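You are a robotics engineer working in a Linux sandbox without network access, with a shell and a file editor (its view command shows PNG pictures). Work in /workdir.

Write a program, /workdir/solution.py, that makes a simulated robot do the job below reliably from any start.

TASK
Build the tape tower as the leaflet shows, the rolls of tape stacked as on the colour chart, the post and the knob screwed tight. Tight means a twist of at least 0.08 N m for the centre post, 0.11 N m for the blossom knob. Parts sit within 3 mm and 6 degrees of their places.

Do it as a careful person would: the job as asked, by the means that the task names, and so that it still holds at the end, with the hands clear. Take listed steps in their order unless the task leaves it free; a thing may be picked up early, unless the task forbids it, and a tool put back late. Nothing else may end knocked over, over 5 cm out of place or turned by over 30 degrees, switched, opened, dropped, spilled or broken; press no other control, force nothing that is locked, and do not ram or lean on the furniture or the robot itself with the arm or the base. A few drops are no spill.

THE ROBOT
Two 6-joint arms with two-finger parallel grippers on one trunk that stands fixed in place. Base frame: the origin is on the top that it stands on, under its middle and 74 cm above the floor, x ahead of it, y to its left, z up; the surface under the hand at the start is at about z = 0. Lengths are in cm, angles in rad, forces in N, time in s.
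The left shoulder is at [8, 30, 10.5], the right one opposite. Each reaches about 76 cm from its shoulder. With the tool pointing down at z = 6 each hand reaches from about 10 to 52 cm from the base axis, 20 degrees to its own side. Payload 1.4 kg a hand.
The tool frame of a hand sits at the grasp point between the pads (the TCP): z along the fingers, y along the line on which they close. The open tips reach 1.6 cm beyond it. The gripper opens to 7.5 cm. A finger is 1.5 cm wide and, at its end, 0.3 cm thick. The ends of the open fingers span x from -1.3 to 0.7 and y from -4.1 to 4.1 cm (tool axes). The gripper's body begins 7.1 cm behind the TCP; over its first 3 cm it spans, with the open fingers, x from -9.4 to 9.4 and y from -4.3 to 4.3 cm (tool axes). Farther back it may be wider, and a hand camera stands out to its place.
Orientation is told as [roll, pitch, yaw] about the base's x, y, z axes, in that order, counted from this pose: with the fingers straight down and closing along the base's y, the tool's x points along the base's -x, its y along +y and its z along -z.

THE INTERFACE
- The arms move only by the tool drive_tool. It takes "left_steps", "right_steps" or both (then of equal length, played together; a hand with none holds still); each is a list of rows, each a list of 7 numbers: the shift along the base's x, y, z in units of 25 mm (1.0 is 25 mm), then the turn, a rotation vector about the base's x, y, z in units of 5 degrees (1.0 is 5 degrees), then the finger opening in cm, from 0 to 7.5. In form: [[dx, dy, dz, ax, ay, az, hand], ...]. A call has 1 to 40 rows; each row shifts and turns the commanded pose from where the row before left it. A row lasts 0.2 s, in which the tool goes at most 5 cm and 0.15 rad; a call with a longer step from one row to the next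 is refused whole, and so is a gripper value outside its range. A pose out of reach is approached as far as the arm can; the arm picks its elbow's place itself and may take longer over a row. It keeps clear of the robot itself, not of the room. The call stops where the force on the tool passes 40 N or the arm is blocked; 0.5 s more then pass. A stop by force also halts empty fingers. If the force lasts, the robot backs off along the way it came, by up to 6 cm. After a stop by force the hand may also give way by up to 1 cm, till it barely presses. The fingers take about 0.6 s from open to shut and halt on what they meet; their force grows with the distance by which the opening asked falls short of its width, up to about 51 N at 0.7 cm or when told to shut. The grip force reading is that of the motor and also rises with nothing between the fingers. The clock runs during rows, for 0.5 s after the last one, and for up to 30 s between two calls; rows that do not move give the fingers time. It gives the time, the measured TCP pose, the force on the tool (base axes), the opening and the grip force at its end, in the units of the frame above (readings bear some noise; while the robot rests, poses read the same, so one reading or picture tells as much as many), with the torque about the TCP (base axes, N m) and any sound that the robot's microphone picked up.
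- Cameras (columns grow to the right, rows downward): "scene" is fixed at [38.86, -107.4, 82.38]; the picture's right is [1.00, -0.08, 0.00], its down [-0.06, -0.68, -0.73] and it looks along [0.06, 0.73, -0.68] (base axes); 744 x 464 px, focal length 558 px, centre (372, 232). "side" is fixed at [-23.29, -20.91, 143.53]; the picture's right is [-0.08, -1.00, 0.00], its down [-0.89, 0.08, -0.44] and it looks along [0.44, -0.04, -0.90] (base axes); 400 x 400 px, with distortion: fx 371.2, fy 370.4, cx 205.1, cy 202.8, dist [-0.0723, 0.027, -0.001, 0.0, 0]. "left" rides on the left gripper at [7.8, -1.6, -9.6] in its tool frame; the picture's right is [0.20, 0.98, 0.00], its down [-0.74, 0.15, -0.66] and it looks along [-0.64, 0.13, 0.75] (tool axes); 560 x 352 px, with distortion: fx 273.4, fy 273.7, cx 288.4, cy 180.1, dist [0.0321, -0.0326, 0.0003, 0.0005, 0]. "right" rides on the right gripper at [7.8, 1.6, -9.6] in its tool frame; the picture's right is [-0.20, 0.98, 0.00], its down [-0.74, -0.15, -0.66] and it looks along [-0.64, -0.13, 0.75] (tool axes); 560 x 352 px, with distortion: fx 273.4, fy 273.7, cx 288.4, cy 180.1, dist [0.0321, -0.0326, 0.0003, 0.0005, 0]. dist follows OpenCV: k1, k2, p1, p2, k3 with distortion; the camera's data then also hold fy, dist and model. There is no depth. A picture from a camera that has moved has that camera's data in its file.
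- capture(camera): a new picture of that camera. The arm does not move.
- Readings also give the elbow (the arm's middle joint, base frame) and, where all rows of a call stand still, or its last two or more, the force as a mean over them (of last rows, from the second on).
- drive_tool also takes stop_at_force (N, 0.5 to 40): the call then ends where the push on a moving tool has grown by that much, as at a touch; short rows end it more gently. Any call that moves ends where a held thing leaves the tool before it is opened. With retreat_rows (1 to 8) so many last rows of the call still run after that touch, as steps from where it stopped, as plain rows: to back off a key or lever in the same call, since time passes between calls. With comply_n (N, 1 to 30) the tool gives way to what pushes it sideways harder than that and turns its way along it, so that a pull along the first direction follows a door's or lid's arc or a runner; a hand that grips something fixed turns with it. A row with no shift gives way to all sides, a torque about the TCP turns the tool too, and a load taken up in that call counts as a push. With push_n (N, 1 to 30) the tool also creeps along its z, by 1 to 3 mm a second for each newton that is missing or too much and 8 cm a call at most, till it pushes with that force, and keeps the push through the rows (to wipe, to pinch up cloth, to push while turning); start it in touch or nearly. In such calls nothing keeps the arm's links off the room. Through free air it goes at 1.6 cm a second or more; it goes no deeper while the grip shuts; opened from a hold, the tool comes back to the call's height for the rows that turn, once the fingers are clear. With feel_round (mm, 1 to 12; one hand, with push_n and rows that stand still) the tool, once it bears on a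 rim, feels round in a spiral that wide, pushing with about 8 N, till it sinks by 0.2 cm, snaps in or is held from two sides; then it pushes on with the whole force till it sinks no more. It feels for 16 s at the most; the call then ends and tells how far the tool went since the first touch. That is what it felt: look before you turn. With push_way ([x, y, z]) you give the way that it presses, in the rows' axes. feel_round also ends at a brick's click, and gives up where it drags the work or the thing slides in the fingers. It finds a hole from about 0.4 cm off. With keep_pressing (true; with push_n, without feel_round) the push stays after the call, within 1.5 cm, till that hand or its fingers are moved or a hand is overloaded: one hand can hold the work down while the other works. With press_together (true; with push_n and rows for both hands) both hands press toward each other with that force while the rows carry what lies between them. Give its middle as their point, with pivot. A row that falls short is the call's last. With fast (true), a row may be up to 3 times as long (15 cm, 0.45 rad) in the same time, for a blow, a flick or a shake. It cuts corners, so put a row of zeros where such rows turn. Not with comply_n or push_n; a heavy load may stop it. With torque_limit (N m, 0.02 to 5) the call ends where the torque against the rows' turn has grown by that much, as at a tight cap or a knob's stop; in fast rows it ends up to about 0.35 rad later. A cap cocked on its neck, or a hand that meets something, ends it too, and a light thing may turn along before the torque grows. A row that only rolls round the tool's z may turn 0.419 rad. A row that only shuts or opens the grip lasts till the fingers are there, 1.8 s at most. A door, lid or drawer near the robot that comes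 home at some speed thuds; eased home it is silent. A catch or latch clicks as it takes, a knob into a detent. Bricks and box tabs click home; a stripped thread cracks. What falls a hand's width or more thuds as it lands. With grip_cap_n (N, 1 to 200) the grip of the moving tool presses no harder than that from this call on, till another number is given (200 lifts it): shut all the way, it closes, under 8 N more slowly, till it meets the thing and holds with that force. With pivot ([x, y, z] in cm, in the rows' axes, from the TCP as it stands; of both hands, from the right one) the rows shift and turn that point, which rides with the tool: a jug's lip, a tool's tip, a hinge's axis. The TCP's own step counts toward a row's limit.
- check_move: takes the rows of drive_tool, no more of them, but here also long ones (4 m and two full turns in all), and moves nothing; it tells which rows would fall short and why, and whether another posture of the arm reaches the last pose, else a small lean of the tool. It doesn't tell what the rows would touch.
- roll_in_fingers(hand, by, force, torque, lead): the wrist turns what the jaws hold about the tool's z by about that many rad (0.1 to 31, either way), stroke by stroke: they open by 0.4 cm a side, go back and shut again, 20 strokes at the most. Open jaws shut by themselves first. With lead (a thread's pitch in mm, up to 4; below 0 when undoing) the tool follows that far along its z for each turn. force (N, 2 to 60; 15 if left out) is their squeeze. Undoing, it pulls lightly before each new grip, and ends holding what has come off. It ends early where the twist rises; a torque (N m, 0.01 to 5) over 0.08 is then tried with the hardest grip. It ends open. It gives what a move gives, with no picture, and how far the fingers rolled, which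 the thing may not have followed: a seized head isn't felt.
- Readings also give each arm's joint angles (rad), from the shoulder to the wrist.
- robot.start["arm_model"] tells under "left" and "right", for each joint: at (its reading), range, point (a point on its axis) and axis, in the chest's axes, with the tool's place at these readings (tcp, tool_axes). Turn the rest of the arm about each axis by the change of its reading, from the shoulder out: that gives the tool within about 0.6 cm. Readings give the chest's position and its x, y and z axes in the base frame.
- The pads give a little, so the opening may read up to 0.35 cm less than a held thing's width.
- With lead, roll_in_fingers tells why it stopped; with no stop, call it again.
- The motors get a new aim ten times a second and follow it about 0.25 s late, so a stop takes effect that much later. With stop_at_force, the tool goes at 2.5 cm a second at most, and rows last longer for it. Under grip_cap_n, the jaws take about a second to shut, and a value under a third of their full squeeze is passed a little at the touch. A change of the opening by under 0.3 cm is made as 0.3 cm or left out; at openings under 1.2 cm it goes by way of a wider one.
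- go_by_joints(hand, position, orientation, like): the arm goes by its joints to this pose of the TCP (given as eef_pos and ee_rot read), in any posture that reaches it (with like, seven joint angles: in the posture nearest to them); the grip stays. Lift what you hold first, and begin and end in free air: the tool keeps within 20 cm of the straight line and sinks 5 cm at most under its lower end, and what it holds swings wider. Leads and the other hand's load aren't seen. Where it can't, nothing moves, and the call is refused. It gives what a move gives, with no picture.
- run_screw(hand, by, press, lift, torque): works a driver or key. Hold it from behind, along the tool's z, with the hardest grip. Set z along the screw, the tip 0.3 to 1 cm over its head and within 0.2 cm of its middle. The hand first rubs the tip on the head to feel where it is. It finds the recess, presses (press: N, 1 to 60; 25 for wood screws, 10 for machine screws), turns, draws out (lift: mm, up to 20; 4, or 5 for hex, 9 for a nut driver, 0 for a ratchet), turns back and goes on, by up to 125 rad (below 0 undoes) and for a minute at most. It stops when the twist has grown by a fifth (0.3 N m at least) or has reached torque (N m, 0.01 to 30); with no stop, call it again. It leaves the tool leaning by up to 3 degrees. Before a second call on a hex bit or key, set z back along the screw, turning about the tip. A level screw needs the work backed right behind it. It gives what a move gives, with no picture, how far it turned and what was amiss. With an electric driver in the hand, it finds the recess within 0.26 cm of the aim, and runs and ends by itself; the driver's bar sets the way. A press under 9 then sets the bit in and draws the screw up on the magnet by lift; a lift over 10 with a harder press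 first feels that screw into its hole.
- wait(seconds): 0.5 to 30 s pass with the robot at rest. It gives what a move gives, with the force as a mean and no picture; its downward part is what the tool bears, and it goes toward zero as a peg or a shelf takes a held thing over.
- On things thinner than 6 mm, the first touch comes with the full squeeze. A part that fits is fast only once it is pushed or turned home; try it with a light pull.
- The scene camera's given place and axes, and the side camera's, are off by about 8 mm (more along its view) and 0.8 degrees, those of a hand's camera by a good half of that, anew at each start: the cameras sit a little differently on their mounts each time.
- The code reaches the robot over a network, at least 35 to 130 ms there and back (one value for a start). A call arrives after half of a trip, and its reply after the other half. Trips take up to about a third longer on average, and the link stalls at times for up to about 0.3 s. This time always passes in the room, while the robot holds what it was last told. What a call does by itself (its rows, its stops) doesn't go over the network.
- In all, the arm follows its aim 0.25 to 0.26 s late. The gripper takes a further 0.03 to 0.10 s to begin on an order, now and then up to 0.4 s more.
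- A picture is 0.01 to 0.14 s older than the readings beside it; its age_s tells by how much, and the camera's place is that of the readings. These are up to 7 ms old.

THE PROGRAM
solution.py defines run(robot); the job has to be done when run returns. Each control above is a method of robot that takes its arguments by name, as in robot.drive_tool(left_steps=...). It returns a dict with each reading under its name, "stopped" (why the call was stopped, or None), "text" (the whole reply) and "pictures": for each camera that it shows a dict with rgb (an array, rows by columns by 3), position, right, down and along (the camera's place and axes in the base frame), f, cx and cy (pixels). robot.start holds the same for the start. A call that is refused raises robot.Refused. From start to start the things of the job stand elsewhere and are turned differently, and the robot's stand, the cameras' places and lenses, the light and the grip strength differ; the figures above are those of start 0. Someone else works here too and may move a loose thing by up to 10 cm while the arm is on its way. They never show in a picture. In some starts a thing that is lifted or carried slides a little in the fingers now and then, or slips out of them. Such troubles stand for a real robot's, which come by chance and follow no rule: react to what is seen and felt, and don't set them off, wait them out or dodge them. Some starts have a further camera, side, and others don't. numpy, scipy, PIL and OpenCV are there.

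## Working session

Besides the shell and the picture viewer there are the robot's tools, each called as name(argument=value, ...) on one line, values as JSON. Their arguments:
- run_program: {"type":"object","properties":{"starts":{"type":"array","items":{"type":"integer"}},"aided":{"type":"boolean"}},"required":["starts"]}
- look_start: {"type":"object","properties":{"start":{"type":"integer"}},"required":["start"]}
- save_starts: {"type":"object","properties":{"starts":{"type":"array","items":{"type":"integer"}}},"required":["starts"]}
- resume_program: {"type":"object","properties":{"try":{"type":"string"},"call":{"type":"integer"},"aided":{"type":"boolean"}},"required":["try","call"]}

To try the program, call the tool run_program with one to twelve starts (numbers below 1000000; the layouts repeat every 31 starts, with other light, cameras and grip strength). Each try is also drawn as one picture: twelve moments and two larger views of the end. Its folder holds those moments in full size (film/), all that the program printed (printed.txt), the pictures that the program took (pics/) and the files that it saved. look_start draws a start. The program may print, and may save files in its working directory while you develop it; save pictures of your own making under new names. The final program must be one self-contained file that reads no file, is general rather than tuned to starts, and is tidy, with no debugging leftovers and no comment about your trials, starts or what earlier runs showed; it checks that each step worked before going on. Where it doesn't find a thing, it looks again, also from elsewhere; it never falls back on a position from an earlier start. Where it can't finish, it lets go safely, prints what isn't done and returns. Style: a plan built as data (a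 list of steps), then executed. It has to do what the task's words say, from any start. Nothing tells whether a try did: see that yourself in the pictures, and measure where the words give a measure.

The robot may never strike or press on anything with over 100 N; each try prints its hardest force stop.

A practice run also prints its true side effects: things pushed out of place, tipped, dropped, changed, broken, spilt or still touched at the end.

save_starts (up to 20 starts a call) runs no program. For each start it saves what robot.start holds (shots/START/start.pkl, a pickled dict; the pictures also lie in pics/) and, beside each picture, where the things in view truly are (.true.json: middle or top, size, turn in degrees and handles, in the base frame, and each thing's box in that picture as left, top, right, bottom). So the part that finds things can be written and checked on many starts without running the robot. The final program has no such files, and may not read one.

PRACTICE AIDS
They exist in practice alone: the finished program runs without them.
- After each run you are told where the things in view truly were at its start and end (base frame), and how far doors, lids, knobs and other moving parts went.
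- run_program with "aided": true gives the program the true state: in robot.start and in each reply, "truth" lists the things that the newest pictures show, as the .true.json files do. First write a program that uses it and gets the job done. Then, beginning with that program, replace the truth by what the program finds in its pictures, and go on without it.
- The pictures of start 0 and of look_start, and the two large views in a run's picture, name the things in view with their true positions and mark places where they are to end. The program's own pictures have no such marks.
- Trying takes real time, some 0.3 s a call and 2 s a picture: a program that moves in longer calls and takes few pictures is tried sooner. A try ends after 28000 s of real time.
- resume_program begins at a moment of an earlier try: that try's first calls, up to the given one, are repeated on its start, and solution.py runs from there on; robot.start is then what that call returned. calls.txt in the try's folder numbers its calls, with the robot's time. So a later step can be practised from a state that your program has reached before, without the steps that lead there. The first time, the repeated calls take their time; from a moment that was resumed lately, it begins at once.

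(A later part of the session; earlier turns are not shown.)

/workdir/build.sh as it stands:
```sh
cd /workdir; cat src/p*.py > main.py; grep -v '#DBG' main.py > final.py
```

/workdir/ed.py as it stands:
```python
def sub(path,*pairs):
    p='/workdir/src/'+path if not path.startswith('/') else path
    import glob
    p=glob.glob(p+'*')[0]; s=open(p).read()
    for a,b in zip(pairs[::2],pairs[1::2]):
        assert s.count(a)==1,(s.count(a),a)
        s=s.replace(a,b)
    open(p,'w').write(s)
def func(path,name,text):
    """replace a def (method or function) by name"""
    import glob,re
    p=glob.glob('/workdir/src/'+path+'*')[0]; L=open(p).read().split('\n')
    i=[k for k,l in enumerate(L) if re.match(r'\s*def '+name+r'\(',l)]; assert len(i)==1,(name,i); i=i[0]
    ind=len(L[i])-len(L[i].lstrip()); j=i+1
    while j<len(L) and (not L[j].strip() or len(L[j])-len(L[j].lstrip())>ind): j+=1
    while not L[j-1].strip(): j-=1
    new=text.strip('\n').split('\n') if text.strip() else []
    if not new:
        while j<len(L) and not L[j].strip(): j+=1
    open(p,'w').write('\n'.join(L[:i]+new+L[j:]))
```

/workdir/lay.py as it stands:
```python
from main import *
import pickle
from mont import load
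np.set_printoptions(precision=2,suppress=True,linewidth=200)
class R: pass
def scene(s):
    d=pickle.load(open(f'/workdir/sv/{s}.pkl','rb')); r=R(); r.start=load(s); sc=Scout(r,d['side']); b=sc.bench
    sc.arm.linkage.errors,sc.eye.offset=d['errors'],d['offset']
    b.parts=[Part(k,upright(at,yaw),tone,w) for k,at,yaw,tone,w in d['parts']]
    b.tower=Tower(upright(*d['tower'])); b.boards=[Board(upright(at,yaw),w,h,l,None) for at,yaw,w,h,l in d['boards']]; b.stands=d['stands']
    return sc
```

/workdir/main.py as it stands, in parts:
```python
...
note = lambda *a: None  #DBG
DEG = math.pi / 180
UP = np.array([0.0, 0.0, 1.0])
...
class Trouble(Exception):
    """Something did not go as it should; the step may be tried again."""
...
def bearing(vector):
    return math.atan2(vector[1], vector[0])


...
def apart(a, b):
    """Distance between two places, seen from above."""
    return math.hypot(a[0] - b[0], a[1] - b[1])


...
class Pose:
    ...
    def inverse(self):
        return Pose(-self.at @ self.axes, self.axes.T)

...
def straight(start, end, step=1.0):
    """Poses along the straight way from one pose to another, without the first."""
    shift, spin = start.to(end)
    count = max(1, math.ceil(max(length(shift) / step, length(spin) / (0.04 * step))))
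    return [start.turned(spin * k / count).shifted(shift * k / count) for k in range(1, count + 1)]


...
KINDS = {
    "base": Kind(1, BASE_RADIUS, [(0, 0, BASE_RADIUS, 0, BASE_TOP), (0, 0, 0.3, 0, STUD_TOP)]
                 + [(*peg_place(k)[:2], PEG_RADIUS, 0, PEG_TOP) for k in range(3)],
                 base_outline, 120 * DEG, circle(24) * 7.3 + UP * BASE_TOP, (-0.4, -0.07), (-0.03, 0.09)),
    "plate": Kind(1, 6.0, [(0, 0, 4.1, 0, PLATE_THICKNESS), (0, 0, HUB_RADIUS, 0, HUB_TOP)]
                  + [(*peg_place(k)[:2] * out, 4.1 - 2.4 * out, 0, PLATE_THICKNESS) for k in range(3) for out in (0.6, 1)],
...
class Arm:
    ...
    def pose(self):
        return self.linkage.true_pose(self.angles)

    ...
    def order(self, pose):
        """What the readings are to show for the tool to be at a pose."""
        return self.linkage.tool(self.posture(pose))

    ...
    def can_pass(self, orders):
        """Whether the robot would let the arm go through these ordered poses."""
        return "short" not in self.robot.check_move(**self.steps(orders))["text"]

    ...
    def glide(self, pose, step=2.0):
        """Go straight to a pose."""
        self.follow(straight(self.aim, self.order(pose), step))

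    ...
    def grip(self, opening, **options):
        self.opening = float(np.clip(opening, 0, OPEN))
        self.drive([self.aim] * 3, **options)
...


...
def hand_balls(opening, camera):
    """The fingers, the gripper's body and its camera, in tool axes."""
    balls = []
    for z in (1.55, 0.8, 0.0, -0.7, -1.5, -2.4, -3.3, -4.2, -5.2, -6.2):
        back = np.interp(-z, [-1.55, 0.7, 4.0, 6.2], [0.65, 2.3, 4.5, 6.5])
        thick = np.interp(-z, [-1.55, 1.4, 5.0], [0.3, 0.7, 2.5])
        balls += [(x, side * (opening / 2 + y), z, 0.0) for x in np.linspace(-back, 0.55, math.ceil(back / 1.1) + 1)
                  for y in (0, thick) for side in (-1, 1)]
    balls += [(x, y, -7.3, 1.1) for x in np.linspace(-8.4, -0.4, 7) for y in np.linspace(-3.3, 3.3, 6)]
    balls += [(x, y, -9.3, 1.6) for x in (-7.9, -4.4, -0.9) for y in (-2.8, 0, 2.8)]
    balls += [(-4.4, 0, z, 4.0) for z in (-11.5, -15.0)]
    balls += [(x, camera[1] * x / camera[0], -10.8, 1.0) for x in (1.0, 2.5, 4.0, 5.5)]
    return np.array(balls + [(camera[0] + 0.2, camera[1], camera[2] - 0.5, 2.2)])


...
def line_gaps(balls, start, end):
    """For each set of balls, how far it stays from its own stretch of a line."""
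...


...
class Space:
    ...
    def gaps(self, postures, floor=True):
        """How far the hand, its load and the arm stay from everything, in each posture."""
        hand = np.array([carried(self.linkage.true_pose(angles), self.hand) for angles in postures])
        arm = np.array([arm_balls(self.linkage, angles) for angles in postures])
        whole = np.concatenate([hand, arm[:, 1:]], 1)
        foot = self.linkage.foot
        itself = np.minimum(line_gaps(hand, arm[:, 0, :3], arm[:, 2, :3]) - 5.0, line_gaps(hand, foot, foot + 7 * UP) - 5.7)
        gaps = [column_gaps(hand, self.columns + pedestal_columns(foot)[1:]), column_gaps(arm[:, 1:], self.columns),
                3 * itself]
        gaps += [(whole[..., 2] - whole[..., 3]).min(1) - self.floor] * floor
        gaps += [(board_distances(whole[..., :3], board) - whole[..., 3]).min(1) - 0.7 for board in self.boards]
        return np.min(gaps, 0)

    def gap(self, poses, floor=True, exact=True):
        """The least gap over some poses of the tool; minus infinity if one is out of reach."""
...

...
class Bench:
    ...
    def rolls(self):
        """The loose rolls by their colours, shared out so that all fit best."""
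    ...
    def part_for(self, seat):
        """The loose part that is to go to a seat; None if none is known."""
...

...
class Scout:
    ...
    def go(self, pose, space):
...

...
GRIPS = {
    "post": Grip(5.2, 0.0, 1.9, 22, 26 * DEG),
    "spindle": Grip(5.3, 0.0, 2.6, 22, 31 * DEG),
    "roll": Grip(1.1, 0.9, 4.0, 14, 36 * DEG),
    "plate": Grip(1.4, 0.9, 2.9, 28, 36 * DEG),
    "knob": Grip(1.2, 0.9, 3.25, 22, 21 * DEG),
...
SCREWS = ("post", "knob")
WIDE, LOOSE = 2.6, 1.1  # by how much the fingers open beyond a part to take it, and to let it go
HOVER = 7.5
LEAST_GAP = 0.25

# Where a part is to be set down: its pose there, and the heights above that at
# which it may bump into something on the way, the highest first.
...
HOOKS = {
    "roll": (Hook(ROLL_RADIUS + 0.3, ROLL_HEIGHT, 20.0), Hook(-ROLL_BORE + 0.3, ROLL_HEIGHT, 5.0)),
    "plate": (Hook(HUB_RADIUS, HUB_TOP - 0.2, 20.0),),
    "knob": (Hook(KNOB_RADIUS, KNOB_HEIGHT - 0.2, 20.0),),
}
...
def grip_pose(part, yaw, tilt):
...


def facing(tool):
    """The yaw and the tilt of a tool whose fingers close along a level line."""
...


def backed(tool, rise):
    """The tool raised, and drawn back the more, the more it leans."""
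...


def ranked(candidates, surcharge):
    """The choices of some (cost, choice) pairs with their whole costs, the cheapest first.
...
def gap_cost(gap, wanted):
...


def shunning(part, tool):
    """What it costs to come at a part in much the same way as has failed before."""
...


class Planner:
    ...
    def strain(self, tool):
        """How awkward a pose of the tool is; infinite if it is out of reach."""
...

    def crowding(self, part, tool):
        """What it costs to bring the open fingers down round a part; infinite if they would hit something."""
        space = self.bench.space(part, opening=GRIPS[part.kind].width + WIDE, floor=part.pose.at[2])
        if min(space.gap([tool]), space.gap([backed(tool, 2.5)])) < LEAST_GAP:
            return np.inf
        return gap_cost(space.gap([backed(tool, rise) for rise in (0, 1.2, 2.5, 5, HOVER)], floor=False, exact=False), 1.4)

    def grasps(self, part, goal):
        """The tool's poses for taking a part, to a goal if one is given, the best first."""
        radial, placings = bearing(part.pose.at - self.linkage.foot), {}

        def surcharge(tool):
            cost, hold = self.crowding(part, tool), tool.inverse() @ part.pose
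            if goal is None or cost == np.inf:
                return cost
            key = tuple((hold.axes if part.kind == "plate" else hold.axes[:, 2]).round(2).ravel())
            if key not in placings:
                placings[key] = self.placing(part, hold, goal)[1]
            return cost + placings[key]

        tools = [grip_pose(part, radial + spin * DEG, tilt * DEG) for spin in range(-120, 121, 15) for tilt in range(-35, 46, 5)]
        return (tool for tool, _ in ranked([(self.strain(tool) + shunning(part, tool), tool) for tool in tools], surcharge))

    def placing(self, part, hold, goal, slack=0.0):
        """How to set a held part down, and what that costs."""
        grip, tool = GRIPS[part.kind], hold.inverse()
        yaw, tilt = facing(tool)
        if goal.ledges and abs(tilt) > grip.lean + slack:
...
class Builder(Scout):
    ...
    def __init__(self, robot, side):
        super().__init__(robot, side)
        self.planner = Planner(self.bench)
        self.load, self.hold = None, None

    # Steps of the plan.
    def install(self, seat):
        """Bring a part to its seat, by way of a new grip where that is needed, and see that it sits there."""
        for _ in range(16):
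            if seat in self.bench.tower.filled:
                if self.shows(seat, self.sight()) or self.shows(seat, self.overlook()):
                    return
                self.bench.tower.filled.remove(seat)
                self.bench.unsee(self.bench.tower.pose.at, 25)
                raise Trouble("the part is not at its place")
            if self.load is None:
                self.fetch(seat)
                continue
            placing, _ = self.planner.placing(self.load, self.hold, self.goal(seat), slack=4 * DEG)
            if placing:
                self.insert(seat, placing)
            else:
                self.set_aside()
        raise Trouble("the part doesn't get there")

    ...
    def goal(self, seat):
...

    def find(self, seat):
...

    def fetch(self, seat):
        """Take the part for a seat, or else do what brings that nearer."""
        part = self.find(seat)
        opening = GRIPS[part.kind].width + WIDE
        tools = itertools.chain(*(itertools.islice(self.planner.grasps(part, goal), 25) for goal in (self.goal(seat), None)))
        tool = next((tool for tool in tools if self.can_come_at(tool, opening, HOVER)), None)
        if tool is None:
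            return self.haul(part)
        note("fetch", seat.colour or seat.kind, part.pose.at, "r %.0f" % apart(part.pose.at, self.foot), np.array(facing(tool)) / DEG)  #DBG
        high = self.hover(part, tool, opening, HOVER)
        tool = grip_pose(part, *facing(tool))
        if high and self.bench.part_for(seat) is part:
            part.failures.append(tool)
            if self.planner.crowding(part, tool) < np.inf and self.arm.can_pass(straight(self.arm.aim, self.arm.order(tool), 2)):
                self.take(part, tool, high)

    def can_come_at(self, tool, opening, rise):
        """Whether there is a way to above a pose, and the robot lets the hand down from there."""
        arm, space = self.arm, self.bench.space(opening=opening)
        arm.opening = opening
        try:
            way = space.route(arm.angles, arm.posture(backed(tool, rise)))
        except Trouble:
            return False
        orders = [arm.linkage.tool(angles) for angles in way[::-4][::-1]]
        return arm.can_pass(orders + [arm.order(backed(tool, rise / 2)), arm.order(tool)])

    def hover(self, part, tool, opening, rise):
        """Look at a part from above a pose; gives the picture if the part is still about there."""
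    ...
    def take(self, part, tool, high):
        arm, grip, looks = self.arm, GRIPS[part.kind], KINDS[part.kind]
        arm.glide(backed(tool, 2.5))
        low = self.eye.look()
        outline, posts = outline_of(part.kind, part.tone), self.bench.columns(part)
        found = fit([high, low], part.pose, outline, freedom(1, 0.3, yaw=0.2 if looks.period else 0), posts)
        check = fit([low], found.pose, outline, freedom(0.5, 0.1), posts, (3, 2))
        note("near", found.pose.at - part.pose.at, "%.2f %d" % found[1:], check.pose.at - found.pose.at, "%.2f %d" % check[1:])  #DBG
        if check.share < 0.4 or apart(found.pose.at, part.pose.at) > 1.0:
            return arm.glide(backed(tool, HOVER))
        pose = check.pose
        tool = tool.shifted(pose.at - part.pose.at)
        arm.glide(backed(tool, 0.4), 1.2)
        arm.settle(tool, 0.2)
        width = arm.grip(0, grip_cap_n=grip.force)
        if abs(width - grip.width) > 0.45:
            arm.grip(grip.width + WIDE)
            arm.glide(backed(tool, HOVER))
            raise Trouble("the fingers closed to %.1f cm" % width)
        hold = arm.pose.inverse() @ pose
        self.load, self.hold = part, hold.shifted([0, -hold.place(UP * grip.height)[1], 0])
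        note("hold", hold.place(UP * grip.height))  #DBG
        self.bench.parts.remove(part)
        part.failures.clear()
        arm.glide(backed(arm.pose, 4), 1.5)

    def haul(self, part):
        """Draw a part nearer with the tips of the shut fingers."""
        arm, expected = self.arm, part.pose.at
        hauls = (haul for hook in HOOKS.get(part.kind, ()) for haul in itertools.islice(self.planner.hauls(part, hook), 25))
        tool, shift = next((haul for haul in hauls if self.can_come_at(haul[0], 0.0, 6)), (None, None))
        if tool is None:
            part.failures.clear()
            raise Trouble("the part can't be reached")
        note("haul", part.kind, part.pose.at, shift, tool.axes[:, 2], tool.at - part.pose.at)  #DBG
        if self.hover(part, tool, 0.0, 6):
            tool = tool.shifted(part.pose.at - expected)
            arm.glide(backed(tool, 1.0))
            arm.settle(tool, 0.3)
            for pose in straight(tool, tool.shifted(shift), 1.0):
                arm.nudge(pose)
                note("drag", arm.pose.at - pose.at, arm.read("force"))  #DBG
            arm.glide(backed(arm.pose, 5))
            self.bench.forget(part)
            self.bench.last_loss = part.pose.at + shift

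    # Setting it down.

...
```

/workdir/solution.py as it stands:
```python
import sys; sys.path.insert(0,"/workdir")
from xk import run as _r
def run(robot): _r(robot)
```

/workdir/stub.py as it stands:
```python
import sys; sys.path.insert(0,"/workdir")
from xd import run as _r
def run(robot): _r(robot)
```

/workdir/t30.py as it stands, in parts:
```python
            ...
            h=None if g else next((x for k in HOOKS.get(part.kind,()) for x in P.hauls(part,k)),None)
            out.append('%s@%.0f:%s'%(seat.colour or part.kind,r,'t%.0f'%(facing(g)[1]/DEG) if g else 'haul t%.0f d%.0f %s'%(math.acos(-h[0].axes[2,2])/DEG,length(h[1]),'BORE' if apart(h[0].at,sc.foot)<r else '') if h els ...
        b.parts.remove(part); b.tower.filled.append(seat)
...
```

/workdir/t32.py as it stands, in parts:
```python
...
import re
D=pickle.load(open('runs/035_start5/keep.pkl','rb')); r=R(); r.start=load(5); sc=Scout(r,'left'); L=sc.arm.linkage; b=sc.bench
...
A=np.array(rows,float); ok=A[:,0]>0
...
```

```bash
cd /workdir && export OMP_NUM_THREADS=1 OPENBLAS_NUM_THREADS=1 && cat >> t32.py <<'EOF'
print('----')
for k in np.flatnonzero(m): print(A[k,1:].round(1), re.sub(r'left hand would fall short: |the arm would meet the robot.s ','',D[k][-1])[:75])
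EOF
python3 t32.py | sed -n '/----/,$p'
```

```text
----
[  5.3   5.2  15.  -50.    4.5   7.7   7.8  14.    7.1  13.7  17.9] row 2 (row 2: body; short by 0.8 cm and 0.017 rad; no clear posture reaches
[  5.3   5.2  15.  -40.    4.1   7.9   7.4  12.7   7.2  13.   18.2] row 2 (row 2: body; short by 0.7 cm and 0.0 rad; no clear posture reaches t
[  5.3   5.2  15.  -30.    3.6   7.8   6.7  11.3   7.4  12.3  18. ] row 2 (row 2: body; short by 0.5 cm and 0.0 rad; no clear posture reaches t
[  5.3   5.2  30.  -50.    5.1   7.2   8.   14.    6.4  12.8  17.9] row 2 (row 2: body; short by 1.1 cm and 0.017 rad; no clear posture reaches
[  5.3   5.2  30.  -40.    4.9   7.3   7.7  12.9   6.5  12.2  18.2] row 2 (row 2: body; short by 1.0 cm and 0.0 rad; no clear posture reaches t
[  5.3   5.2  30.  -30.    4.6   7.1   7.2  11.7   6.7  11.5  18. ] row 2 (row 2: body; short by 0.8 cm and 0.0 rad; no clear posture reaches t
[  5.3   5.2  30.  -20.    4.3   6.7   6.6  10.5   6.9  10.7  17.5] row 2 (row 2: body; short by 0.6 cm and 0.0 rad; no clear posture reaches t
[  5.3   5.2  45.  -50.    5.6   6.8   8.1  14.    5.9  11.7  17.9] row 2 (row 2: body; short by 1.2 cm and 0.0 rad; no clear posture reaches t
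[  5.3   5.2  45.  -40.    5.6   6.6   7.9  13.1   6.   11.2  18.2] row 2 (row 2: body; short by 1.1 cm and 0.0 rad; no clear posture reaches t
[  5.3   5.2  45.  -30.    5.6   6.2   7.6  12.1   6.1  10.5  18. ] row 2 (row 2: body; short by 1.1 cm and 0.0 rad; no clear posture reaches t
[  5.3   3.6 -60.  -60.    3.5   7.1   7.   13.7   6.7  11.7  17.7] row 1 (row 1: joint 4 at its end (1 is at the shoulder); short by 2.9 cm an
[  5.3   3.6  30.  -50.    5.3   7.4   8.4  14.9   7.3  13.6  18.5] row 2 (row 2: body; short by 0.7 cm and 0.017 rad; no clear posture reaches
[  5.3   3.6  30.  -40.    5.1   7.5   8.   13.7   7.3  13.   18.9] row 2 (row 2: body; short by 0.7 cm and 0.0 rad; no clear posture reaches t
[  5.3   3.6  30.  -30.    4.9   7.3   7.5  12.5   7.4  12.2  18.8] row 2 (row 2: body; short by 0.5 cm and 0.0 rad; no clear posture reaches t
[  5.3   3.6  30.  -20.    4.6   6.8   7.   11.3   7.4  11.4  18.4] row 2 (row 2: body; short by 0.5 cm and 0.0 rad; no clear posture reaches t
[  5.3   3.6  30.  -10.    4.4   6.1   6.4  10.1   7.5  10.4  17.5] row 2 (row 2: body; short by 0.5 cm and 0.0 rad; no clear posture reaches t
[  5.3   3.6  45.  -50.    5.8   7.2   8.4  14.8   6.9  12.5  18.5] row 2 (row 2: body; short by 0.9 cm and 0.017 rad; no clear posture reaches
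[  5.3   3.6  45.  -40.    5.8   7.    8.2  13.8   6.9  11.9  18.9] row 2 (row 2: body; short by 0.9 cm and 0.0 rad; no clear posture reaches t
[  5.3   3.6  45.  -30.    5.8   6.6   7.9  12.9   7.   11.2  18.8] row 2 (row 2: body; short by 0.9 cm and 0.0 rad; no clear posture reaches t
[  5.3   3.6  45.  -20.    5.9   5.9   7.2  11.9   7.   10.5  18.4] row 2 (row 2: body; short by 0.8 cm and 0.0 rad; no clear posture reaches t
[  5.3   3.6  60.  -60.    6.    7.1   8.5  15.2   6.7  11.7  17.7] row 2 (row 2: body; short by 1.5 cm and 0.052 rad; no clear posture reaches
[  5.3   3.6  60.  -50.    6.2   6.8   8.4  14.5   6.7  11.2  18.5] row 2 (row 2: body; short by 1.4 cm and 0.0 rad; no clear posture reaches t
[  5.3   3.6  60.  -40.    6.5   6.3   7.8  13.9   6.7  10.7  18.9] row 2 (row 2: body; short by 1.3 cm and 0.0 rad; no clear posture reaches t
[  5.3   3.6  60.  -30.    6.8   5.6   7.   13.2   6.7  10.2  18.8] row 2 (row 2: body; short by 1.3 cm and 0.0 rad; no clear posture reaches t
[  5.3   3.6  75.  -60.    6.1   6.4   7.7  14.6   6.7  10.1  17.7] row 1, 2 (row 1: joint 4 at its end (1 is at the shoulder); short by 4.0 cm
[  5.3   3.6  75.  -50.    6.5   5.8   7.1  14.2   6.7   9.8  18.5] row 2 (row 2: body; short by 2.7 cm and 0.0 rad; no clear posture reaches t
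[  2.5   3.6 -60.  -40.    3.4   7.3   6.5  10.    6.7  10.   16.1] row 2 (row 2: body; short by 0.4 cm and 0.0 rad; no clear posture reaches t
[  2.5   3.6  30.  -60.    5.9   9.5   9.1  14.4   7.3  14.   14.9] row 2 (row 2: body; short by 0.4 cm and 0.017 rad; no clear posture reaches
[  2.5   3.6  30.  -50.    5.6   9.5   8.7  13.1   7.3  13.3  15.7] row 2 (row 2: body; short by 0.5 cm and 0.0 rad; no clear posture reaches t
[  2.5   3.6  30.  -40.    5.1   9.1   8.   11.8   7.3  12.4  16.1] row 2 (row 2: body; short by 0.4 cm and 0.0 rad; no clear posture reaches t
[  2.5   3.6  30.  -30.    4.6   8.5   7.2  10.4   7.4  11.4  16. ] row 2 (row 2: body; short by 0.4 cm and 0.0 rad; no clear posture reaches t
[  2.5   3.6  45.  -60.    6.2   9.3   9.1  14.1   6.9  12.9  14.9] row 2 (row 2: body; short by 0.9 cm and 0.017 rad; no clear posture reaches
[  2.5   3.6  45.  -50.    6.    9.    8.7  13.    6.9  12.1  15.7] row 2 (row 2: body; short by 1.1 cm and 0.0 rad; no clear posture reaches t
[  2.5   3.6  45.  -40.    5.8   8.4   8.2  11.9   6.9  11.3  16.1] row 2 (row 2: body; short by 1.2 cm and 0.0 rad; no clear posture reaches t
[  2.5   3.6  45.  -30.    5.5   7.5   7.6  10.8   7.   10.4  16. ] row 2 (row 2: body; short by 1.5 cm and 0.0 rad; no clear posture reaches t
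[  2.5   3.6  60.  -60.    6.3   8.8   8.9  13.6   6.7  11.5  14.9] row 2 (row 2: body; short by 1.9 cm and 0.0 rad; no clear posture reaches t
[  2.5   3.6  60.  -50.    6.3   8.1   8.6  12.8   6.7  10.8  15.7] row 2 (row 2: body; short by 2.0 cm and 0.0 rad; no clear posture reaches t
[  2.5   3.6  60.  -40.    6.3   7.3   8.1  11.9   6.7  10.   16.1] row 2 (row 2: body; short by 2.0 cm and 0.0 rad; no clear posture reaches t
[  2.5   3.6  75.  -60.    6.3   7.9   8.5  12.9   6.7   9.9  14.9] row 2 (row 2: body; short by 3.3 cm and 0.0 rad; no clear posture reaches t
```

```bash
cd /workdir && cat > /tmp/e.py <<'EOF'
from ed import *
sub('p4','''        itself = np.minimum(line_gaps(hand, arm[:, 0, :3], arm[:, 2, :3]) - 5.0, line_gaps(hand, foot, foot + 7 * UP) - 5.7)
''','''        upper = arm[:, 0, :3], arm[:, 2, :3]
        itself = np.minimum.reduce([line_gaps(hand[:, :5], *upper) - 3.6, line_gaps(hand[:, 5:], *upper) - 5.0,
                                    line_gaps(hand, foot, foot + 7 * UP) - 5.7])
''','''    """The fingers, the gripper's body and its camera, in tool axes."""
    balls = []
''','''    """The camera with its bracket (the first five), the fingers and the gripper's body, in tool axes."""
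    balls = [(camera[0] + 0.2, camera[1], camera[2] - 0.5, 2.2)]
    balls += [(x, camera[1] * x / camera[0], -10.8, 1.0) for x in (1.0, 2.5, 4.0, 5.5)]
''','''    balls += [(-4.4, 0, z, 4.0) for z in (-11.5, -15.0)]
    balls += [(x, camera[1] * x / camera[0], -10.8, 1.0) for x in (1.0, 2.5, 4.0, 5.5)]
    return np.array(balls + [(camera[0] + 0.2, camera[1], camera[2] - 0.5, 2.2)])
''','''    return np.array(balls + [(-4.4, 0, z, 4.0) for z in (-11.5, -15.0)])
''')
sub('p7','''WIDE, LOOSE = 2.6, 1.1  # by how much the fingers open beyond a part to take it, and to let it go
''','''# By how much the fingers open beyond a part: to take it, to take it in a tight place, and to let it go.
WIDE, NARROW, LOOSE = 2.6, 1.5, 1.1
''','''# Where a part is to be set down:''','''Grasp = namedtuple("Grasp", "tool opening")
# Where a part is to be set down:''')
func('p7','crowding','''
    def crowding(self, part, grasp):
        """What it costs to bring the open fingers down round a part; infinite if they would hit something."""
        tool, space = grasp.tool, self.bench.space(part, opening=grasp.opening, floor=part.pose.at[2] - 0.1)
        if min(space.gap([tool]), space.gap([backed(tool, 2.5)])) < LEAST_GAP:
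            return np.inf
        return gap_cost(space.gap([backed(tool, rise) for rise in (0, 1.2, 2.5, 5, HOVER)], floor=False, exact=False), 1.4)
''')
func('p7','grasps','''
    def grasps(self, part, goal):
        """The ways to take a part, to a goal if one is given, the best first."""
        radial, placings = bearing(part.pose.at - self.linkage.foot), {}

        def surcharge(grasp):
            cost, hold = self.crowding(part, grasp), grasp.tool.inverse() @ part.pose
            if goal is None or cost == np.inf:
                return cost
            key = tuple((hold.axes if part.kind == "plate" else hold.axes[:, 2]).round(2).ravel())
            if key not in placings:
                placings[key] = self.placing(part, hold, goal)[1]
            return cost + placings[key]

        tools = [grip_pose(part, radial + spin * DEG, tilt * DEG) for spin in range(-120, 121, 15) for tilt in range(-55, 46, 5)]
        costs = [self.strain(tool) + shunning(part, tool) for tool in tools]
        grasps = [(cost + extra, Grasp(tool, GRIPS[part.kind].width + beyond))
                  for cost, tool in zip(costs, tools) for beyond, extra in ((WIDE, 0), (NARROW, 1.2))]
        return (grasp for grasp, _ in ranked(grasps, surcharge))
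''')
func('p8','fetch','''
    def fetch(self, seat):
        """Take the part for a seat, or else do what brings that nearer."""
        part, self.purpose = self.find(seat), seat
        if self.go_for(part, self.goal(seat)) or self.go_for(part) or self.haul(part):
            return
        part.failures.clear()
        self.purpose = None
        others = sorted(self.bench.parts, key=lambda other: apart(other.pose.at, part.pose.at))[1:]
        if not any(self.go_for(other) for other in others if apart(other.pose.at, part.pose.at) < 14):
            raise Trouble("the part can't be reached")

    def go_for(self, part, goal=None):
        """Look at a part from above, and take it if it is as expected; tells whether there was a way to try."""
        arm, grasps = self.arm, itertools.islice(self.planner.grasps(part, goal), 40)
        grasp = next((grasp for grasp in grasps if self.can_come_at(*grasp, HOVER)), None)
        if grasp is None:
            return False
        note("fetch", self.purpose and self.purpose.colour or part.kind, part.pose.at, "r %.0f" % apart(part.pose.at, self.foot), np.array(facing(grasp.tool)) / DEG, grasp.opening, goal is not None)  #DBG
        high = self.hover(part, *grasp, HOVER)
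        grasp = grasp._replace(tool=grip_pose(part, *facing(grasp.tool)))
        if high and (self.purpose is None or self.bench.part_for(self.purpose) is part):
            part.failures.append(grasp.tool)
            if self.planner.crowding(part, grasp) < np.inf and arm.can_pass(straight(arm.aim, arm.order(grasp.tool), 2)):
                self.take(part, grasp.tool, high)
        return True
''')
sub('p8','''        self.load, self.hold = None, None
''','''        self.load, self.hold, self.purpose = None, None, None
''','''            placing, _ = self.planner.placing(self.load, self.hold, self.goal(seat), slack=4 * DEG)
''','''            placing = self.purpose == seat and self.planner.placing(self.load, self.hold, self.goal(seat), slack=4 * DEG)[0]
''','''        """Draw a part nearer with the tips of the shut fingers."""''','''        """Draw a far part nearer with the tips of the shut fingers; tells whether there was a way to try."""''',
'''        if tool is None:
            part.failures.clear()
            raise Trouble("the part can't be reached")
        note("haul"''','''        if tool is None:
            return False
        note("haul"''','''            self.bench.last_loss = part.pose.at + shift
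''','''            self.bench.last_loss = part.pose.at + shift
        return True
''','''        hauls = (haul for hook in HOOKS.get(part.kind, ()) for haul''','''        hooks = HOOKS.get(part.kind, ()) if apart(expected, self.foot) > 50 else ()
        hauls = (haul for hook in hooks for haul''')
EOF
PYTHONPATH=/workdir python3 /tmp/e.py && sh build.sh && export OMP_NUM_THREADS=1 OPENBLAS_NUM_THREADS=1 && sed -i "s/'t%.0f'%(facing(g)\[1\]\/DEG)/'t%.0f o%.1f'%(facing(g.tool)[1]\/DEG,g.opening)/" t30.py && python3 t30.py 5 6 16 17 21 10 18 9; cat > t33.py <<'EOF'
from lay import *
sc=scene(17); print([(p.kind,p.pose.at[:2].round(0).tolist()) for p in sc.bench.parts if apart(p.pose.at,[13.8,25.3])<18]); print({c:p.pose.at for c,p in sc.bench.rolls().items()})
EOF
python3 t33.py
```

```text
5  7s
6  7s
16  5s
17 yellow@9:t-40 o5.5 9s
21  9s
10  7s
18 spindle@65:t45 o5.2 | yellow@76:haul t65 d5 BORE 5s
9 spindle@74:NONE | yellow@66:t45 o6.6 6s
[('roll', [23.0, 11.0]), ('roll', [12.0, 16.0]), ('roll', [14.0, 25.0])]
{'pink': array([43.29, 10.7 ,  0.  ]), 'orange': array([39.73, 25.44,  0.  ]), 'red': array([31.21, 45.94,  0.  ]), 'teal': array([41.84, 36.89,  0.  ]), 'white': array([23.05, 10.82,  0.  ]), 'brown': array([11.66, 15.83,  0.  ]), 'green': array([17.84,  0.37,  0.  ]), 'yellow': array([13.8 , 25.33,  0.  ]), 'purple': array([36.58, 54.9 , -0.  ]), 'blue': array([21.49, 47.89,  0.  ]), 'black': array([15.63, 57.88, -0.  ]), 'grey': array([20.47, 68.89, -0.  ])}
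```

```bash
cd /workdir && cat > /tmp/e.py <<'EOF'
from ed import *
sub('p8','''        arm, grip, looks = self.arm, GRIPS[part.kind], KINDS[part.kind]
''','''        arm, grip, looks, opening = self.arm, GRIPS[part.kind], KINDS[part.kind], self.arm.opening
''','''            arm.grip(grip.width + WIDE)
            arm.glide(backed(tool, HOVER))''','''            arm.grip(opening)
            arm.glide(backed(tool, HOVER))''')
EOF
PYTHONPATH=/workdir python3 /tmp/e.py && sh build.sh && cp stub.py solution.py && python3 -m pyflakes main.py 2>&1 | head; cat nt.sh
```

```text
python3.13: No module named pyflakes
# nt.sh run[.start] [from [to]] : notes only, with call numbers; PAT filters
F=$(python3 -c "import rig;print(rig.folder('$1'))")
awk -v a=${2:-0} -v b=${3:-999999} '/^[0-9]+ /{n=$1; if(match($0,/-> t[0-9.]+/)) t=substr($0,RSTART+4,RLENGTH-4); if(n>=a&&n<=b&&($0~/STOP|REFUSED/||$0~/ \| /)) print substr($0,1,300); next} {if(n>=a&&n<=b){sub(/^   # /,""); print n, $0}}' $F/trace.txt | grep -Ev "${NOT:- low }" | grep -E "${PAT:-.}" | sed 's/  */ /g; s/\[ /[/g; s/ \]/]/g; s/-0\. /0 /g; s/-0\.\]/0]/g; s/\([ []-\?\)0\./\1./g' | cut -c1-${W:-200}
```

run_program(starts=[44,58,36,48,49,55])

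```text
start 44: the program ran to its end; ended at 888 s after 695 calls; force stops 0; side effects: none; picture: runs/036_start44/film.png
truly, at the start (base frame, cm): wooden spindle middle [54.6, -25.4, 3.8], turned -140.0 degrees; wooden spindle middle [58.5, -13.0, 3.8], turned -71.0 degrees; wooden spindle middle [39.9, -4.8, 3.8], turned 70.0 degrees; red tape roll middle [28.0, -15.5, 0.8], turned -92.0 degrees; orange tape roll middle [52.0, -37.2, 0.8], turned 137.0 degrees; yellow tape roll middle [25.5, -30.1, 0.8], turned -87.0 degrees; white tape roll middle [53.2, -8.3, 0.8], turned 108.0 degrees; blue tape roll middle [33.1, -43.6, 0.8], turned 55.0 degrees; teal tape roll middle [36.6, -9.9, 0.8], turned -119.0 degrees; green tape roll middle [73.3, -47.5, 0.8], turned -39.0 degrees; grey tape roll middle [18.5, -11.0, 0.8], turned 84.0 degrees; black tape roll middle [29.6, 8.4, 0.8], turned -7.0 degrees; brown tape roll middle [47.4, -52.5, 0.8], turned 86.0 degrees; purple tape roll middle [17.3, -21.6, 0.8], turned 38.0 degrees; pink tape roll middle [55.9, -47.7, 0.8], turned 153.0 degrees; pink top plate middle [65.9, -30.4, 1.0], turned 133.0 degrees
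truly, at the end (base frame, cm): wooden spindle middle [39.1, -25.1, 5.8], turned -161.0 degrees; wooden spindle middle [46.8, -22.2, 5.8], turned -70.0 degrees; wooden spindle middle [40.3, -16.9, 5.8], turned 89.0 degrees; red tape roll middle [40.4, -17.0, 2.8], turned -60.0 degrees; orange tape roll middle [40.4, -16.8, 4.3], turned -147.0 degrees; yellow tape roll middle [40.4, -16.8, 5.8], turned -36.0 degrees; white tape roll middle [40.4, -17.0, 7.3], turned 89.0 degrees; blue tape roll middle [46.9, -22.1, 2.8], turned 92.0 degrees; teal tape roll middle [46.8, -22.2, 4.3], turned 173.0 degrees; green tape roll middle [47.4, -22.1, 8.3], turned -26.0 degrees; grey tape roll middle [18.5, -11.0, 0.8], turned 84.0 degrees; black tape roll middle [29.6, 8.4, 0.8], turned -7.0 degrees; brown tape roll middle [47.4, -52.5, 0.8], turned 86.0 degrees; purple tape roll middle [17.3, -21.6, 0.8], turned 38.0 degrees; pink tape roll middle [55.9, -47.7, 0.8], turned 153.0 degrees; pink top plate middle [65.9, -30.4, 1.0], turned 133.0 degrees
Trouble while trying to stack the green roll at the back right: the tower doesn't show
Trouble while trying to stack the green roll at the back right: the part is not at its place
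Trouble while trying to stack the green roll at the back right: the part is nowhere to be seen
Trouble while trying to stack the green roll at the back right: the part is nowhere to be seen
Trouble while trying to stack the green roll at the back right: the part is nowhere to be seen
Trouble while trying to stack the green roll at the back right: the part is nowhere to be seen
Not done: stack the green roll at the back right
Not done: stack the grey roll at the back right
Not done: stack the black roll at the front
Not done: stack the brown roll at the front
Not done: stack the purple roll at the front
Not done: stack the pink roll at the front
Not done: put the top plate on
Not done: set the blossom knob on the post
Not done: screw the blossom knob tight
Not done: take the hand clear

start 58: the program ran to its end; ended at 1205 s after 946 calls; force stops 0; side effects: none; picture: runs/036_start58/film.png
truly, at the start (base frame, cm): wooden spindle middle [61.4, 41.1, 3.8], turned -115.0 degrees; wooden spindle middle [62.1, 33.2, 3.8], turned -3.0 degrees; wooden spindle middle [60.4, 25.1, 3.8], turned 37.0 degrees; red tape roll middle [65.1, 52.9, 0.8], turned -115.0 degrees; orange tape roll middle [35.9, 9.5, 0.8], turned 85.0 degrees; yellow tape roll middle [48.1, 33.8, 0.8], turned -168.0 degrees; white tape roll middle [26.5, 25.7, 0.8], turned 111.0 degrees; blue tape roll middle [20.5, 9.4, 0.8], turned 1.0 degrees; teal tape roll middle [34.9, 46.5, 0.8], turned -85.0 degrees; green tape roll middle [4.9, 9.9, 0.8], turned 156.0 degrees; grey tape roll middle [38.4, 39.0, 0.8], turned -146.0 degrees; black tape roll middle [71.5, 34.8, 0.8], turned 94.0 degrees; brown tape roll middle [18.8, -8.9, 0.8], turned -19.0 degrees; purple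 tape roll middle [74.3, 43.7, 0.8], turned 36.0 degrees; pink tape roll middle [51.5, 13.3, 0.8], turned -134.0 degrees; pink top plate middle [31.4, -12.3, 1.0], turned 151.0 degrees
truly, at the end (base frame, cm): wooden spindle middle [46.3, 23.2, 5.8], turned -133.0 degrees; wooden spindle middle [40.5, 17.2, 5.8], turned -13.0 degrees; wooden spindle middle [38.3, 25.3, 5.8], turned 47.0 degrees; red tape roll middle [46.4, 23.1, 2.8], turned -147.0 degrees; orange tape roll middle [46.5, 23.2, 4.3], turned 109.0 degrees; yellow tape roll middle [46.5, 23.2, 5.8], turned 177.0 degrees; white tape roll middle [46.4, 23.2, 7.3], turned 113.0 degrees; blue tape roll middle [40.6, 17.1, 2.8], turned -10.0 degrees; teal tape roll middle [40.4, 17.1, 4.3], turned -164.0 degrees; green tape roll middle [40.5, 17.1, 5.8], turned 138.0 degrees; grey tape roll middle [40.5, 17.1, 7.3], turned 149.0 degrees; black tape roll middle [38.3, 25.1, 2.8], turned 52.0 degrees; brown tape roll middle [38.4, 25.2, 4.3], turned 30.0 degrees; purple tape roll middle [38.4, 25.2, 5.8], turned 17.0 degrees; pink tape roll middle [38.4, 25.3, 7.3], turned -137.0 degrees; pink top plate middle [40.8, 22.8, 9.7], turned -135.0 degrees
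Trouble while trying to set the blossom knob on the post: the part is not at its place
Trouble while trying to set the blossom knob on the post: the part is nowhere to be seen
Trouble while trying to set the blossom knob on the post: the part is nowhere to be seen
Trouble while trying to set the blossom knob on the post: the part is nowhere to be seen
Trouble while trying to set the blossom knob on the post: the part is nowhere to be seen
Trouble while trying to set the blossom knob on the post: the part is nowhere to be seen
Not done: set the blossom knob on the post
Not done: screw the blossom knob tight
Not done: take the hand clear

start 36: the program ran to its end; ended at 1263 s after 1172 calls; force stops 0; side effects: none; picture: runs/036_start36/film.png
truly, at the start (base frame, cm): wooden spindle middle [33.3, 48.1, 3.8], turned -61.0 degrees; wooden spindle middle [44.7, 50.8, 3.8], turned -41.0 degrees; wooden spindle middle [13.7, 34.6, 3.8], turned -71.0 degrees; red tape roll middle [10.7, 50.7, 0.8], turned -50.0 degrees; orange tape roll middle [22.0, 4.8, 0.8], turned 176.0 degrees; yellow tape roll middle [32.4, 73.9, 0.8], turned -5.0 degrees; white tape roll middle [2.1, 17.7, 0.8], turned 58.0 degrees; blue tape roll middle [23.0, -8.1, 0.8], turned -46.0 degrees; teal tape roll middle [22.7, 59.7, 0.8], turned -174.0 degrees; green tape roll middle [22.6, 12.0, 0.8], turned -59.0 degrees; grey tape roll middle [21.7, 67.2, 0.8], turned 67.0 degrees; black tape roll middle [43.4, 29.9, 0.8], turned 7.0 degrees; brown tape roll middle [35.2, -10.0, 0.8], turned -33.0 degrees; purple tape roll middle [13.9, 21.1, 0.8], turned -131.0 degrees; pink tape roll middle [43.2, 22.7, 0.8], turned -95.0 degrees; pink top plate middle [40.7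, 6.4, 1.0], turned 80.0 degrees
truly, at the end (base frame, cm): wooden spindle middle [31.3, 34.1, 5.8], turned -87.0 degrees; wooden spindle middle [24.1, 30.0, 5.8], turned -73.0 degrees; wooden spindle middle [31.4, 25.8, 5.8], turned -142.0 degrees; red tape roll middle [31.2, 34.1, 2.8], turned -103.0 degrees; orange tape roll middle [31.4, 34.1, 4.3], turned -116.0 degrees; yellow tape roll middle [31.2, 34.1, 5.8], turned -54.0 degrees; white tape roll middle [31.3, 34.1, 7.3], turned -139.0 degrees; blue tape roll middle [31.2, 25.7, 2.8], turned -5.0 degrees; teal tape roll middle [31.3, 25.7, 4.3], turned 115.0 degrees; green tape roll middle [31.4, 25.7, 5.8], turned -21.0 degrees; grey tape roll middle [31.3, 25.7, 7.3], turned -10.0 degrees; black tape roll middle [24.0, 29.9, 2.8], turned -23.0 degrees; brown tape roll middle [24.0, 29.9, 4.3], turned 20.0 degrees; purple tape roll middle [24.1, 29.8, 5.8], turned -113.0 degrees; pink tape roll middle [24.1, 29.8, 7.3], turned -100.0 degrees; pink top plate middle [29.6, 31.0, 9.7], turned 150.0 degrees
Trouble while trying to stack the brown roll at the front: the arm fell short
Trouble while trying to stack the brown roll at the front: the arm fell short
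Trouble while trying to stack the brown roll at the front: the arm fell short
Trouble while trying to stack the brown roll at the front: the arm fell short
The tape tower is built.

start 48: the program ran to its end; ended at 512 s after 399 calls; force stops 0; side effects: none; picture: runs/036_start48/film.png
truly, at the start (base frame, cm): wooden spindle middle [47.6, 63.0, 3.8], turned 87.0 degrees; wooden spindle middle [3.7, 48.4, 3.8], turned -28.0 degrees; wooden spindle middle [30.4, 54.5, 3.8], turned 84.0 degrees; red tape roll middle [32.7, 45.9, 0.8], turned -120.0 degrees; orange tape roll middle [41.3, 25.3, 0.8], turned -40.0 degrees; yellow tape roll middle [15.2, 25.2, 0.8], turned -7.0 degrees; white tape roll middle [24.5, 10.7, 0.8], turned 37.0 degrees; blue tape roll middle [22.9, 47.8, 0.8], turned -110.0 degrees; teal tape roll middle [43.4, 36.8, 0.8], turned 93.0 degrees; green tape roll middle [19.3, 0.2, 0.8], turned 99.0 degrees; grey tape roll middle [21.9, 68.9, 0.8], turned 24.0 degrees; black tape roll middle [17.0, 57.8, 0.8], turned 118.0 degrees; brown tape roll middle [13.0, 15.7, 0.8], turned -38.0 degrees; purple tape roll middle [38.1, 54.9, 0.8], turned -31.0 degrees; pink tape roll middle [44.9, 10.5, 0.8], turned -112.0 degrees; pink top plate middle [41.6, -1.5, 1.0], turned -79.0 degrees
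truly, at the end (base frame, cm): wooden spindle middle [24.1, 30.0, 5.8], turned 63.0 degrees; wooden spindle middle [31.4, 34.1, 5.8], turned -119.0 degrees; wooden spindle middle [31.4, 25.8, 5.8], turned 26.0 degrees; red tape roll middle [31.4, 34.1, 2.8], turned -128.0 degrees; orange tape roll middle [31.4, 34.1, 4.3], turned -37.0 degrees; yellow tape roll middle [15.2, 25.2, 0.8], turned -7.0 degrees; white tape roll middle [24.5, 10.7, 0.8], turned 37.0 degrees; blue tape roll middle [22.9, 47.8, 0.8], turned -110.0 degrees; teal tape roll middle [43.4, 36.8, 0.8], turned 93.0 degrees; green tape roll middle [19.3, 0.2, 0.8], turned 99.0 degrees; grey tape roll middle [21.9, 68.9, 0.8], turned 24.0 degrees; black tape roll middle [17.0, 57.8, 0.8], turned 118.0 degrees; brown tape roll middle [28.5, -0.3, 0.8], turned -40.0 degrees; purple tape roll middle [38.1, 54.9, 0.8], turned -31.0 degrees; pink tape roll middle [44.9, 10.5, 0.8], turned -112.0 degrees; pink top plate middle [41.6, -1.5, 1.0], turned -79.0 degrees
Trouble while trying to stack the yellow roll at the back left: the part can't be reached
Trouble while trying to stack the yellow roll at the back left: the part can't be reached
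Trouble while trying to stack the yellow roll at the back left: the part can't be reached
Trouble while trying to stack the yellow roll at the back left: the part can't be reached
Trouble while trying to stack the yellow roll at the back left: the part can't be reached
Trouble while trying to stack the yellow roll at the back left: the part can't be reached
Not done: stack the yellow roll at the back left
Not done: stack the white roll at the back left
Not done: stack the blue roll at the back right
Not done: stack the teal roll at the back right
Not done: stack the green roll at the back right
Not done: stack the grey roll at the back right
Not done: stack the black roll at the front
Not done: stack the brown roll at the front
Not done: stack the purple roll at the front
Not done: stack the pink roll at the front
Not done: put the top plate on
Not done: set the blossom knob on the post
Not done: screw the blossom knob tight
Not done: take the hand clear

start 49: the program ran to its end; ended at 502 s after 391 calls; force stops 0; side effects: none; picture: runs/036_start49/film.png
truly, at the start (base frame, cm): wooden spindle middle [64.4, 26.9, 3.8], turned -119.0 degrees; wooden spindle middle [44.4, 35.4, 3.8], turned -36.0 degrees; wooden spindle middle [72.0, 35.5, 3.8], turned 101.0 degrees; red tape roll middle [63.5, 39.4, 0.8], turned -50.0 degrees; orange tape roll middle [49.7, 7.5, 0.8], turned -144.0 degrees; yellow tape roll middle [82.4, 35.0, 0.8], turned 162.0 degrees; white tape roll middle [54.2, 28.1, 0.8], turned 22.0 degrees; blue tape roll middle [27.9, 39.0, 0.8], turned -150.0 degrees; teal tape roll middle [45.9, 43.5, 0.8], turned 52.0 degrees; green tape roll middle [18.3, 24.4, 0.8], turned -2.0 degrees; grey tape roll middle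 [63.1, 54.1, 0.8], turned -93.0 degrees; black tape roll middle [59.4, 20.8, 0.8], turned -116.0 degrees; brown tape roll middle [20.9, 10.9, 0.8], turned -129.0 degrees; purple tape roll middle [33.3, 48.2, 0.8], turned -1.0 degrees; pink tape roll middle [31.8, -7.8, 0.8], turned 55.0 degrees; pink top plate middle [23.3, -1.4, 1.0], turned 45.0 degrees
truly, at the end (base frame, cm): wooden spindle middle [40.4, 17.3, 5.8], turned -123.0 degrees; wooden spindle middle [46.4, 23.2, 5.8], turned -52.0 degrees; wooden spindle middle [38.3, 25.3, 5.8], turned 74.0 degrees; red tape roll middle [46.6, 23.3, 2.8], turned -54.0 degrees; orange tape roll middle [46.4, 23.2, 4.3], turned -127.0 degrees; yellow tape roll middle [82.4, 35.0, 0.8], turned 162.0 degrees; white tape roll middle [54.2, 28.1, 0.8], turned 22.0 degrees; blue tape roll middle [27.9, 39.0, 0.8], turned -150.0 degrees; teal tape roll middle [45.9, 43.5, 0.8], turned 52.0 degrees; green tape roll middle [18.3, 24.4, 0.8], turned -2.0 degrees; grey tape roll middle [63.1, 54.1, 0.8], turned -93.0 degrees; black tape roll middle [59.4, 20.8, 0.8], turned -116.0 degrees; brown tape roll middle [20.9, 10.9, 0.8], turned -129.0 degrees; purple tape roll middle [33.3, 48.2, 0.8], turned -1.0 degrees; pink tape roll middle [31.8, -7.8, 0.8], turned 55.0 degrees; pink top plate middle [23.3, -1.4, 1.0], turned 45.0 degrees
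Trouble while trying to stack the yellow roll at the back left: the part can't be reached
Trouble while trying to stack the yellow roll at the back left: the part can't be reached
Trouble while trying to stack the yellow roll at the back left: the part can't be reached
Trouble while trying to stack the yellow roll at the back left: the part can't be reached
Trouble while trying to stack the yellow roll at the back left: the part can't be reached
Trouble while trying to stack the yellow roll at the back left: the part can't be reached
Not done: stack the yellow roll at the back left
Not done: stack the white roll at the back left
Not done: stack the blue roll at the back right
Not done: stack the teal roll at the back right
Not done: stack the green roll at the back right
Not done: stack the grey roll at the back right
Not done: stack the black roll at the front
Not done: stack the brown roll at the front
Not done: stack the purple roll at the front
Not done: stack the pink roll at the front
Not done: put the top plate on
Not done: set the blossom knob on the post
Not done: screw the blossom knob tight
Not done: take the hand clear

start 55: the program ran to its end; ended at 1192 s after 1001 calls; force stops 0; side effects: none; picture: runs/036_start55/film.png
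truly, at the start (base frame, cm): wooden spindle middle [37.4, 32.1, 3.8], turned -107.0 degrees; wooden spindle middle [36.1, 45.5, 3.8], turned -115.0 degrees; wooden spindle middle [27.1, -7.7, 3.8], turned 33.0 degrees; red tape roll middle [11.6, 18.9, 0.8], turned 52.0 degrees; orange tape roll middle [38.1, -7.6, 0.8], turned 75.0 degrees; yellow tape roll middle [44.6, 25.8, 0.8], turned 154.0 degrees; white tape roll middle [29.7, 23.3, 0.8], turned -174.0 degrees; blue tape roll middle [12.9, -2.3, 0.8], turned 150.0 degrees; teal tape roll middle [41.3, 13.9, 0.8], turned 9.0 degrees; green tape roll middle [5.8, 6.8, 0.8], turned -167.0 degrees; grey tape roll middle [56.0, 16.1, 0.8], turned 59.0 degrees; black tape roll middle [60.5, 24.8, 0.8], turned -40.0 degrees; brown tape roll middle [7.8, -16.9, 0.8], turned 27.0 degrees; purple tape roll middle [45.6, 39.4, 0.8], turned 162.0 degrees; pink tape roll middle [18.6, 17.2, 0.8], turned -136.0 degrees; pink top plate middle [19.9, -20.4, 1.0], turned 47.0 degrees
truly, at the end (base frame, cm): wooden spindle middle [32.4, 9.0, 5.8], turned -152.0 degrees; wooden spindle middle [26.4, 3.3, 5.8], turned 161.0 degrees; wooden spindle middle [24.4, 11.4, 5.8], turned 45.0 degrees; red tape roll middle [32.5, 9.0, 2.8], turned 62.0 degrees; orange tape roll middle [32.4, 8.9, 4.3], turned 99.0 degrees; yellow tape roll middle [32.3, 8.9, 5.8], turned 120.0 degrees; white tape roll middle [32.4, 8.9, 7.3], turned 162.0 degrees; blue tape roll middle [26.3, 3.1, 2.8], turned 158.0 degrees; teal tape roll middle [26.2, 3.2, 4.3], turned -21.0 degrees; green tape roll middle [26.2, 3.3, 5.8], turned -129.0 degrees; grey tape roll middle [26.2, 3.3, 7.3], turned 20.0 degrees; black tape roll middle [24.3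, 11.5, 2.8], turned -83.0 degrees; brown tape roll middle [24.4, 11.5, 4.3], turned 81.0 degrees; purple tape roll middle [24.5, 11.4, 5.8], turned 100.0 degrees; pink tape roll middle [24.5, 11.4, 7.3], turned -151.0 degrees; pink top plate middle [28.9, 8.2, 9.7], turned 104.0 degrees
Trouble while trying to put the top plate on: the tower doesn't show
The tape tower is built.
```

```bash
cd /workdir && PAT='DONE|TROUBLE' sh nt.sh 36.44 | tail -9 | cut -c1-110; a=$(PAT='DONE stack the teal' sh nt.sh 36.44 | cut -d' ' -f1); sh nt.sh 36.44 $a $((a+130)) | head -70
```

```text
459 DONE stack the white roll at the back left
492 DONE stack the blue roll at the back right
525 DONE stack the teal roll at the back right
582 TROUBLE stack the green roll at the back right the tower doesn't show
588 TROUBLE stack the green roll at the back right the part is not at its place
615 TROUBLE stack the green roll at the back right the part is nowhere to be seen
640 TROUBLE stack the green roll at the back right the part is nowhere to be seen
665 TROUBLE stack the green roll at the back right the part is nowhere to be seen
690 TROUBLE stack the green roll at the back right the part is nowhere to be seen
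525 tower [.08 .12 -.14] -.8 z -.33 .63 52
525 CONFIRM teal [. . .08] .0 .70 19
525 DONE stack the teal roll at the back right
526 haul roll [73.27 -46.74 0] [-10.02 2.49 0] [.84 -.21 -.5] [1.99 -.8 2.03]
528 hover True [-.12 .07 .]
531 drag [.25 -.08 .] [4.9, .3, -.1]
532 drag [-.02 -.15 .14] [9.7, -2.1, -.4]
533 drag [.08 -.16 .17] [8.4, -1.1, -1.4]
534 drag [.02 .06 .19] [7.5, -1.0, -.8]
535 drag [.12 .03 .21] [5.1, -.5, .3]
536 drag [.07 . .22] [6.3, -.8, -.1]
537 drag [.18 -.11 .2] [4.2, -1.0, .7]
538 drag [.08 0 .27] [7.5, -1.7, -.2]
539 drag [.19 -.06 .23] [2.5, -1.0, 1.0]
540 drag [.06 -.07 .24] [3.2, -.3, .1]
541 drag [.16 .15 .25] [4.3, -1.0, 1.5]
545 fetch green [63.96 -44.25 .] r 60 [-13.81 35.] 6.6 True
547 hover True [.02 .05 .]
550 near [.18 -.03 -.15] .67 128 [-.24 .1 .08] .85 98
553 hold [.13 -.05 .81]
556 tower [.11 . .01] -.0 z -.32 .53 27
556 inhand [.78 -.07 .05] [.8 -.5 0] .54 51 [.04 -.07 .27] [.3 -.2 0] .67 58
558 tower [.13 .03 0] -.0 z -.32 .47 44
558 inhand [.02 -.01 .] [0 -.2 0] .67 59
579 REST green -.55 [. .]
582 TROUBLE stack the green roll at the back right the tower doesn't show
585 overlook [42.01 -20.8 -.1] 111.1 .63 123
586 tower [-.05 .01 .06] -.2 z -.04 .59 114
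586 CONFIRM green [-.01 -.01 -.13] .0 .13 4
588 overlook [41.94 -20.89 -.04] 111.4 .54 104
588 CONFIRM green [0 0 -.13] .0 .12 4
588 TROUBLE stack the green roll at the back right the part is not at its place
591 overlook [41.96 -20.88 -.05] 111.1 .71 137
615 TROUBLE stack the green roll at the back right the part is nowhere to be seen
618 overlook [41.96 -20.93 -.02] 111.0 .70 137
640 TROUBLE stack the green roll at the back right the part is nowhere to be seen
643 overlook [41.93 -20.83 -.05] 111.3 .66 131
```

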